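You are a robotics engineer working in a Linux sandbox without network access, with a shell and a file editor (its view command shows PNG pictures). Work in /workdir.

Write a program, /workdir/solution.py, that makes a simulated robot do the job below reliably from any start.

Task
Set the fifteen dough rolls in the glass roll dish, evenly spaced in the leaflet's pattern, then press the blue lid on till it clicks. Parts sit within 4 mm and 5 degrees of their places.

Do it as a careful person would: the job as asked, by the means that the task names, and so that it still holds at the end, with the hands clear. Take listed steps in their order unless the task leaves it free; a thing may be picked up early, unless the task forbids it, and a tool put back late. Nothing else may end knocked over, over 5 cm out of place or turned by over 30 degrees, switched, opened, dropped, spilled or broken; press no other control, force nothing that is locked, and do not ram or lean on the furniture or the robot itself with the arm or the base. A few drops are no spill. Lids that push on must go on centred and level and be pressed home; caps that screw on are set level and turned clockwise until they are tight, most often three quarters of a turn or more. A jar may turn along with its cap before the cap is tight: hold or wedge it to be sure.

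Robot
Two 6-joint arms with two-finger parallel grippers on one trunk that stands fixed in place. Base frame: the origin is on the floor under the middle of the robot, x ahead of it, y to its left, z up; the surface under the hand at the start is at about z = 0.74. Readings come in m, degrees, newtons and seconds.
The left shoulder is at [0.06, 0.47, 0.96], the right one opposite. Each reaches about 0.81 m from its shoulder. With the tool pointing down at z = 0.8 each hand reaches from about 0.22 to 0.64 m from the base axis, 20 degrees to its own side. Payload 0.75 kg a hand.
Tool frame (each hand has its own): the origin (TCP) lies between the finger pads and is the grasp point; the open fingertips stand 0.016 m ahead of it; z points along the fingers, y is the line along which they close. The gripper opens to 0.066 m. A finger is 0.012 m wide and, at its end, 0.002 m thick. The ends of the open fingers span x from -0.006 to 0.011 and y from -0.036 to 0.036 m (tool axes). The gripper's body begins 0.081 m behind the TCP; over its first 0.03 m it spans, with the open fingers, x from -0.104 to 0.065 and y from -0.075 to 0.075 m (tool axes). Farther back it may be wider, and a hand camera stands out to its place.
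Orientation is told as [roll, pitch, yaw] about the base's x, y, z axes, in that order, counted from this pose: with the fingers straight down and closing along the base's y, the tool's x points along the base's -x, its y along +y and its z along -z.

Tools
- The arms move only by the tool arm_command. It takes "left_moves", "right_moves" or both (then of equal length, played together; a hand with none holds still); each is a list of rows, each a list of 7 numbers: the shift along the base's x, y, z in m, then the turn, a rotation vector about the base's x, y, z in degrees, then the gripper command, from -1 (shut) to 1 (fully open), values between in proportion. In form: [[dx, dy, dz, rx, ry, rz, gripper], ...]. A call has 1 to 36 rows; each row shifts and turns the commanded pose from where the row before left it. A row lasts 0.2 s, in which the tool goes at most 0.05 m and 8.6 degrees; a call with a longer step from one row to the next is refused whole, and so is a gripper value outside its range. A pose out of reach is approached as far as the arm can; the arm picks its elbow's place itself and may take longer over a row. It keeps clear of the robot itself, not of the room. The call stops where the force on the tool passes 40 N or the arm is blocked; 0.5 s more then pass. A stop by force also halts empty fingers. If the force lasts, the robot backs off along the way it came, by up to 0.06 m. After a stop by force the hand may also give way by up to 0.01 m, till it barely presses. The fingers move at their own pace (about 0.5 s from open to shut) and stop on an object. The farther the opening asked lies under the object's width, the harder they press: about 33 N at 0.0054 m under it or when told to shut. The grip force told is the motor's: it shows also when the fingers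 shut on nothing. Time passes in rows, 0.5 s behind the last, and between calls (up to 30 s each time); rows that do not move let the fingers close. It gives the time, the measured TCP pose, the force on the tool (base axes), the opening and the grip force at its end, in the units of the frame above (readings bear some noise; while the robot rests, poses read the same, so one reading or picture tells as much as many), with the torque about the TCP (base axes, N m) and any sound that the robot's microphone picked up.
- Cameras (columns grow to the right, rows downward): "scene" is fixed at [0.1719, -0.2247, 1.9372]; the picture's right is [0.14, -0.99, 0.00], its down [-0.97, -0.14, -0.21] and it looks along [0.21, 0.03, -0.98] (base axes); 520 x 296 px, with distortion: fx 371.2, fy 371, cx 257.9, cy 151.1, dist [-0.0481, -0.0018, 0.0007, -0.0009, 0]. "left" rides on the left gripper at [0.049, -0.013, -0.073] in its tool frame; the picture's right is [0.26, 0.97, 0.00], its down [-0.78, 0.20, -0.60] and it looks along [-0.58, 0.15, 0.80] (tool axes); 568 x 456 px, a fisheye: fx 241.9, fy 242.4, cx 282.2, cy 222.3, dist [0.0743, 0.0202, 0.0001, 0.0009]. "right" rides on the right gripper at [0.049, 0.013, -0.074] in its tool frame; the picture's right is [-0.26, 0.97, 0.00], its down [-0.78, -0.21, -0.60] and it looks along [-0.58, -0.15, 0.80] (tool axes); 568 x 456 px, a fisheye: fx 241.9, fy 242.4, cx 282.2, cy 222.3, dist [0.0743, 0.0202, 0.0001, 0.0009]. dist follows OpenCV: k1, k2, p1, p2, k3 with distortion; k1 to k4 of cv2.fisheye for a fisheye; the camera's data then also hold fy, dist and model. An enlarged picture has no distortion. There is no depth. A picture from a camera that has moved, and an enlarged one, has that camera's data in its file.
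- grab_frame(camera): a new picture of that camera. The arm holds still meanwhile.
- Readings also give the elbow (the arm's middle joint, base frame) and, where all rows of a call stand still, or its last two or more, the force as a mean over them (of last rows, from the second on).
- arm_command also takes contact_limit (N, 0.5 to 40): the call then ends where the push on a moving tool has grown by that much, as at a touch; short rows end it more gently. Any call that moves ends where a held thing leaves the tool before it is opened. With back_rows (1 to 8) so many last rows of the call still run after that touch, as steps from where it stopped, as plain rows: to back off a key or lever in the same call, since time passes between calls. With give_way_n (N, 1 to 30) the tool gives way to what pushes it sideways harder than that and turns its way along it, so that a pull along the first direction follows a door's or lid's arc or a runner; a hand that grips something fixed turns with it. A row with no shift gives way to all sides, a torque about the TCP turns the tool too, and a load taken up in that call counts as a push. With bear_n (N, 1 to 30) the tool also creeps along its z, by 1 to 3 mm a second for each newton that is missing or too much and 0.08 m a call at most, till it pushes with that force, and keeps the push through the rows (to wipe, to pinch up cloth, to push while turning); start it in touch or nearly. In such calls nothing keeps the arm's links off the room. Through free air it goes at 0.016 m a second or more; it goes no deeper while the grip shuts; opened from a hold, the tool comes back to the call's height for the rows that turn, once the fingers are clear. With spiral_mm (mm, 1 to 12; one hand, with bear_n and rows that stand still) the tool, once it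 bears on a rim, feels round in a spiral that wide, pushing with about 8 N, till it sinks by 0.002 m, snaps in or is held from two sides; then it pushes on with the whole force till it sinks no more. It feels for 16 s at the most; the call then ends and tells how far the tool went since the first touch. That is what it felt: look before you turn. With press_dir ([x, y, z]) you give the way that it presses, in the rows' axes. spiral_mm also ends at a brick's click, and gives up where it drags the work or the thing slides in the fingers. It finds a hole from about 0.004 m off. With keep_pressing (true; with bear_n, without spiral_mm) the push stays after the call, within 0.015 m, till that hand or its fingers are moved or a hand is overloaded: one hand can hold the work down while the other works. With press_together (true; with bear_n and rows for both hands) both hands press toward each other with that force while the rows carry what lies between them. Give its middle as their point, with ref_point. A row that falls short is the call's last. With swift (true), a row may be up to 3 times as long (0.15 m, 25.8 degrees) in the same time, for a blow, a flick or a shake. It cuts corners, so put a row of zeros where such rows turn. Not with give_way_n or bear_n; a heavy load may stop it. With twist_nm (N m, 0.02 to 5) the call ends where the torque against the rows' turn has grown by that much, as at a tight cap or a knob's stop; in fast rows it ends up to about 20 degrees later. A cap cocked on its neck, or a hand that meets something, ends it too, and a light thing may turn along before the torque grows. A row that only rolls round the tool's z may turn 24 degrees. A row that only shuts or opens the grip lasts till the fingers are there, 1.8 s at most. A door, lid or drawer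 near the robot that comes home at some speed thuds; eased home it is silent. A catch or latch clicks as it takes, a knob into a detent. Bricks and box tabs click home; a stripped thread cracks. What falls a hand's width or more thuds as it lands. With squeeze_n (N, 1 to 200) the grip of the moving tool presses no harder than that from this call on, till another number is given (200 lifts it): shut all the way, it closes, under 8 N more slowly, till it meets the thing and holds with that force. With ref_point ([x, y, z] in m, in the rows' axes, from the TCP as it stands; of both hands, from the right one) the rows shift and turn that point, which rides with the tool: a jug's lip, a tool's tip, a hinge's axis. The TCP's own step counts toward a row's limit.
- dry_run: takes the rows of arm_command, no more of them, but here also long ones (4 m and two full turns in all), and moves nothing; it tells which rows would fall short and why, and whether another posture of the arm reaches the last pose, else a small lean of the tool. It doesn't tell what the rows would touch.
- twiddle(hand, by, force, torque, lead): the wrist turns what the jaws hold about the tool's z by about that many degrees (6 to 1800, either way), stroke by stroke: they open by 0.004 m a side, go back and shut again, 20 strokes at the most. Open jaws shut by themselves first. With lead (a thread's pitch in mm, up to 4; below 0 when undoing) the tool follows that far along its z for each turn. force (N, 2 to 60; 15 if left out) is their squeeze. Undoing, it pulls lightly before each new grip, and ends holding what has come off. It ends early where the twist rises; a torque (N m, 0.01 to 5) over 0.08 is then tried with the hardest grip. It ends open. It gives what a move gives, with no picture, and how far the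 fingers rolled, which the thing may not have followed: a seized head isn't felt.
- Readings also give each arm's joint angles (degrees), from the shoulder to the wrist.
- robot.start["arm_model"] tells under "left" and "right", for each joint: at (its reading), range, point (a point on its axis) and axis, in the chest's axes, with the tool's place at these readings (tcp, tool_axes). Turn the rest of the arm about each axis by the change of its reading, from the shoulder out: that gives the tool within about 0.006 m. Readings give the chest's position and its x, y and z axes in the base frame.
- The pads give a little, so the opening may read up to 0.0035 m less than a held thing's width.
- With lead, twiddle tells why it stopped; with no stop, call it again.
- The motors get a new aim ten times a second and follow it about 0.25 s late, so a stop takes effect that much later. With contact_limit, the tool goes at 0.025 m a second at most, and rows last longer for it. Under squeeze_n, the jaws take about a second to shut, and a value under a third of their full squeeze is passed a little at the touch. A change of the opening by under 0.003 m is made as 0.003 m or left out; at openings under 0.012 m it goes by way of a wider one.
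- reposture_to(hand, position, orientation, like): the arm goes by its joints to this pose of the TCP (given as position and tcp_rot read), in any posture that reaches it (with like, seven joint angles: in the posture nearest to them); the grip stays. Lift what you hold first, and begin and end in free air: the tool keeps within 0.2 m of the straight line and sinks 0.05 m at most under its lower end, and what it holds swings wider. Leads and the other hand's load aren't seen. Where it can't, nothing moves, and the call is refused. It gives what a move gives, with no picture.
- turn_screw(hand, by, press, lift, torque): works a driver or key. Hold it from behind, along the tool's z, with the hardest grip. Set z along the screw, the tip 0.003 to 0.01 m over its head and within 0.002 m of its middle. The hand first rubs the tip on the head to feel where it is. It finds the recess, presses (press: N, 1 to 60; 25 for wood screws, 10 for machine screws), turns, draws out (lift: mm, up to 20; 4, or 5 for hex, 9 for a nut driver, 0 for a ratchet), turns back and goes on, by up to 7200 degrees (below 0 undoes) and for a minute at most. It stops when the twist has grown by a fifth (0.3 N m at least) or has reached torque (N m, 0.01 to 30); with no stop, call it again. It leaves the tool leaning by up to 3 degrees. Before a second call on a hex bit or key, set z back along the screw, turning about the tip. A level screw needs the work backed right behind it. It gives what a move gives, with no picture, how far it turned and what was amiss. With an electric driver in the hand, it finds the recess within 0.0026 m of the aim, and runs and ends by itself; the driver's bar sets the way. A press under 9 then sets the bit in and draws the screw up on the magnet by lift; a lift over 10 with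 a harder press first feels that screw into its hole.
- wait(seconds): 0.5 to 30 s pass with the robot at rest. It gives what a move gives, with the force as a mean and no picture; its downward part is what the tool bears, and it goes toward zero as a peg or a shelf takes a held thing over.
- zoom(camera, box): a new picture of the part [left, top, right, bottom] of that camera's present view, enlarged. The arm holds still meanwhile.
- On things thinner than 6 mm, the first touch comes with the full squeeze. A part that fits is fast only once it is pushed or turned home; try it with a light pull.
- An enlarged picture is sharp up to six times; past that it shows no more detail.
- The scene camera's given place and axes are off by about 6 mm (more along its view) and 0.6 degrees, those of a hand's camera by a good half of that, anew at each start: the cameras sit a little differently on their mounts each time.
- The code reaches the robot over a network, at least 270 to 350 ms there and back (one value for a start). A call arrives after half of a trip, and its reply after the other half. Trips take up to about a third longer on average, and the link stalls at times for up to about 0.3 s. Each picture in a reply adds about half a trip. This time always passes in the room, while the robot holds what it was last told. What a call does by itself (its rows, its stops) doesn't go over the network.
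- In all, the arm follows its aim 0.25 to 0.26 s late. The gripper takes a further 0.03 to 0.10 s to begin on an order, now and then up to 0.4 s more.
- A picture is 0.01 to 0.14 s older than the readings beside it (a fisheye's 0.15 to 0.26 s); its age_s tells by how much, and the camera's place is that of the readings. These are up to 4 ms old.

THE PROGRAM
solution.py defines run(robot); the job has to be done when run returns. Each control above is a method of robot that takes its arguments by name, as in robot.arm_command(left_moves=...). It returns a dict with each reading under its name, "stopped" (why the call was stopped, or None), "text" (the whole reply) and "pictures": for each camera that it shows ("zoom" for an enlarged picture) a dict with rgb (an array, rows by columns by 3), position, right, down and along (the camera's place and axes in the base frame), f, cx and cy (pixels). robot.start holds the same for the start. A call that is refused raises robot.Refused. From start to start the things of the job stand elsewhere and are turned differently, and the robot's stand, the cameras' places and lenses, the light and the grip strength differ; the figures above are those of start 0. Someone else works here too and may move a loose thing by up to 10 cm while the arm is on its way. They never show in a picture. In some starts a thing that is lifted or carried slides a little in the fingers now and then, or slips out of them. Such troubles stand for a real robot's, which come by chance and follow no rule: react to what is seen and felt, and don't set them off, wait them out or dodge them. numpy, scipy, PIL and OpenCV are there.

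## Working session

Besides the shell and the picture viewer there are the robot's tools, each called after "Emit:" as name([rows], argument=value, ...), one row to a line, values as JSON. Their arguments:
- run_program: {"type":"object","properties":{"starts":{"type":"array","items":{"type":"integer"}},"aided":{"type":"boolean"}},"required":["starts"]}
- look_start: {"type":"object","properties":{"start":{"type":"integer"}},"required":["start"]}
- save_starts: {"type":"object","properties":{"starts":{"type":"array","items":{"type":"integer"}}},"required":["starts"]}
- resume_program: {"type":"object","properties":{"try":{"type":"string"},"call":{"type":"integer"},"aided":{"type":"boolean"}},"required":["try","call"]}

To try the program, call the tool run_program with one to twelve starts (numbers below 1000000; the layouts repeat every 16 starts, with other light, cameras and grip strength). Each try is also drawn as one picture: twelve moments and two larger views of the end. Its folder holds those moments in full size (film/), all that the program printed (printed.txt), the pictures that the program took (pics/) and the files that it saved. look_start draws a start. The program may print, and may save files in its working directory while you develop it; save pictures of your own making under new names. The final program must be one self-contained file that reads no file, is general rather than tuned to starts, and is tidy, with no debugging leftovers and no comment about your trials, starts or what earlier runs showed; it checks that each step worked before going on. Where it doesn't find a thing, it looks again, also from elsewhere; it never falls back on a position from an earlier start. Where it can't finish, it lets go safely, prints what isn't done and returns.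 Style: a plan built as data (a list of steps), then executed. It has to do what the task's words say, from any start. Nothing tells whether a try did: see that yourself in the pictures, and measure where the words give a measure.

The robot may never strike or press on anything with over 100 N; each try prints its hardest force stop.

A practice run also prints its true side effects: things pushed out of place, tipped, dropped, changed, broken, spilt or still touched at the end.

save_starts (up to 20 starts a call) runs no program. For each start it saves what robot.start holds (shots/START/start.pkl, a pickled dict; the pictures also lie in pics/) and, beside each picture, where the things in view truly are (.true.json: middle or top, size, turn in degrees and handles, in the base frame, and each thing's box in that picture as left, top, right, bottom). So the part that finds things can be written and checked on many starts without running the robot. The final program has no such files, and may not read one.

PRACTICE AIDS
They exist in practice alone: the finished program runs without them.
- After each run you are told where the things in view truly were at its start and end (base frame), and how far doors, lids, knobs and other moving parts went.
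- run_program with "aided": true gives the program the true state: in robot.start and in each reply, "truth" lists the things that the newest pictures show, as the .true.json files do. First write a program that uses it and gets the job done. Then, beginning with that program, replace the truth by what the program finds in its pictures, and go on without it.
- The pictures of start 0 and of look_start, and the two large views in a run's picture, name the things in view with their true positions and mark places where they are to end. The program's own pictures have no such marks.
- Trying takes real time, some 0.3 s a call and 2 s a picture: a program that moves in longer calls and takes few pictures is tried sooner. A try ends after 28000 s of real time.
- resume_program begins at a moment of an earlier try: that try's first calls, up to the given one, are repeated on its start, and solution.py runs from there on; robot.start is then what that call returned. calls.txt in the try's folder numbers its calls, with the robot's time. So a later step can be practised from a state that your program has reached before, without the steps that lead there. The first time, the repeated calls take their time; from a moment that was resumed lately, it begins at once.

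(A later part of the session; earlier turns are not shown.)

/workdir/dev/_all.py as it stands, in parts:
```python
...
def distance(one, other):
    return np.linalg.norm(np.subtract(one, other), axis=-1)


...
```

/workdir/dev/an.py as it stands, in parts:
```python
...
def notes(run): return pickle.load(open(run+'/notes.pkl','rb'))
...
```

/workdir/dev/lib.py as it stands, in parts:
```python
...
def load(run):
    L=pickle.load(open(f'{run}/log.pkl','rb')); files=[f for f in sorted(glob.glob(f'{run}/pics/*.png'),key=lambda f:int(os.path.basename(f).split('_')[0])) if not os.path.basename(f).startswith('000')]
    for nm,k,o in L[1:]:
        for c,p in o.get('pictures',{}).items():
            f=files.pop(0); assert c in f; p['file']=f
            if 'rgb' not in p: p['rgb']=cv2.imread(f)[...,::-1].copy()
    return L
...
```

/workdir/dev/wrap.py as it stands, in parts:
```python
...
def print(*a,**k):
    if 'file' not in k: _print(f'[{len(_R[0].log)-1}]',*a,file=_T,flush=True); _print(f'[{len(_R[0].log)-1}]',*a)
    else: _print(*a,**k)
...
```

```bash
cd /workdir && cat > dev/odds.py <<'EOF'
import sys,json; sys.path.insert(0,'dev')
from sv import *
# observed shifts of rolls that the robot had not yet touched
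sh=[]; nruns=0
for run in sorted(glob.glob('runs/01[236]_*')+glob.glob('runs/032_*')):
    L=pickle.load(open(run+'/log.pkl','rb')); N=notes(run)
    if 'truth' not in L[0][2]: continue
    nruns+=1; sv=[n for n in N if n['name']=='survey' and 'trouble' not in n]
    for n in N:
        if n['name']=='see_roll' and 'trouble' in n:
            a=[s for s in sv if s['n1']<=n['n0']][-1]; b=[s for s in sv if s['n0']>=n['n1']][:1]
            if not b: continue
            c=n['args'][1]['centre']; A=np.array([r['centre'] for r in a['scene']['rolls']]); B=[r['centre'] for r in b[0]['scene']['rolls'] if r['kind']==n['args'][1]['kind'] and S.distance(A,r['centre']).min()>.008 and S.distance(r['centre'],c)<.11]
            if B: d=min(B,key=lambda p:S.distance(p,c))-c; sh.append(np.hypot(*d[:2]))
sh=np.array(sh); print(nruns,'runs,',len(sh),'shifts (mm):',np.sort(sh*1000).round().astype(int).tolist())
rng=np.random.default_rng(0); P=[]
for s in range(304,320):
    T=json.load(open(f'shots/{s}/pics/000_scene.true.json')); T=T if isinstance(T,list) else next(v for v in T.values() if isinstance(v,list))
    C=np.array([t['centre'][:2] for t in T if t['name'].endswith('dough roll')]); a=rng.uniform(0,6.283,(len(C),4000)); Q=C[:,None]+rng.choice(sh,a.shape)[...,None]*np.stack([np.cos(a),np.sin(a)],-1)
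    d=np.minimum(S.distance(Q,[.06,.47]),S.distance(Q,[.06,-.47])); P.append([(d>k).mean() for k in(.735,.765)])
print('chance per start of a roll beyond 0.735 m / 0.765 m:',(np.mean(P,0)*len(sh)/nruns).round(4))
EOF
timeout 500 python3 dev/odds.py
```

```text
48 runs, 24 shifts (mm): [1, 1, 5, 50, 55, 55, 55, 58, 58, 60, 61, 61, 62, 63, 71, 72, 76, 78, 78, 83, 84, 85, 87, 96]
chance per start of a roll beyond 0.735 m / 0.765 m: [0.0041 0.0004]
```

View /workdir/view/a.png

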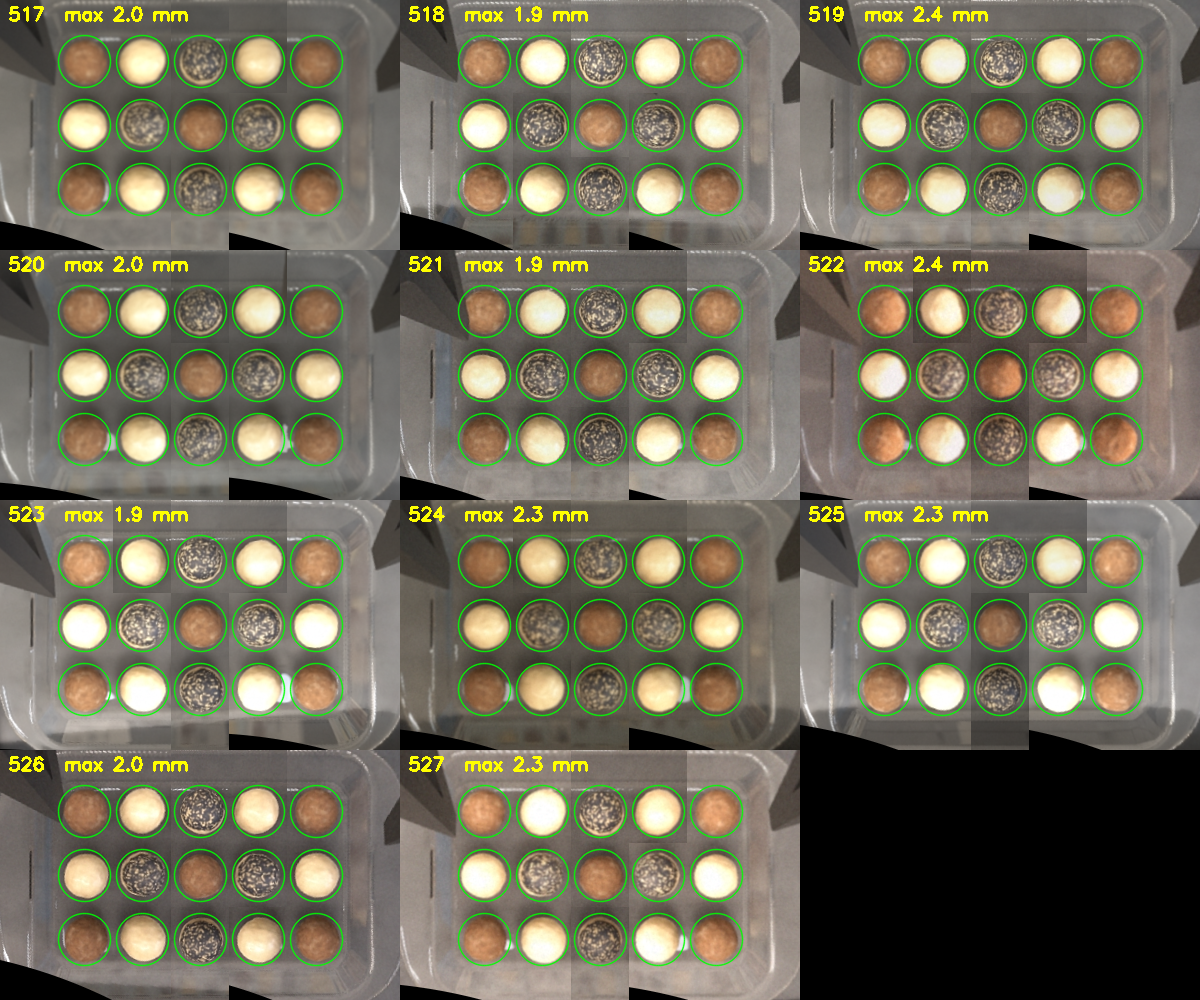

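```bash
cd /workdir && cmp solution.py runs/033_start527/solution.py && echo "same file as tested" && python3 -m py_compile solution.py && grep -nE "truth|open\(|pickle|np\.load|imread|INJECTED|TODO" solution.py; grep -n "print(" solution.py; grep -lE "lost its hold|left the tool" runs/033_*/printed.txt | wc -l; grep -l "not where it was" runs/033_*/printed.txt | wc -l
```

```text
same file as tested
1477:            print(f"Trouble in step '{name}': {trouble}.")
1481:                print("Not done:", ", ".join(name for name, _ in plan))
1484:    print("Done: the fifteen rolls are in the pattern and the lid has clicked.")
0
8
```

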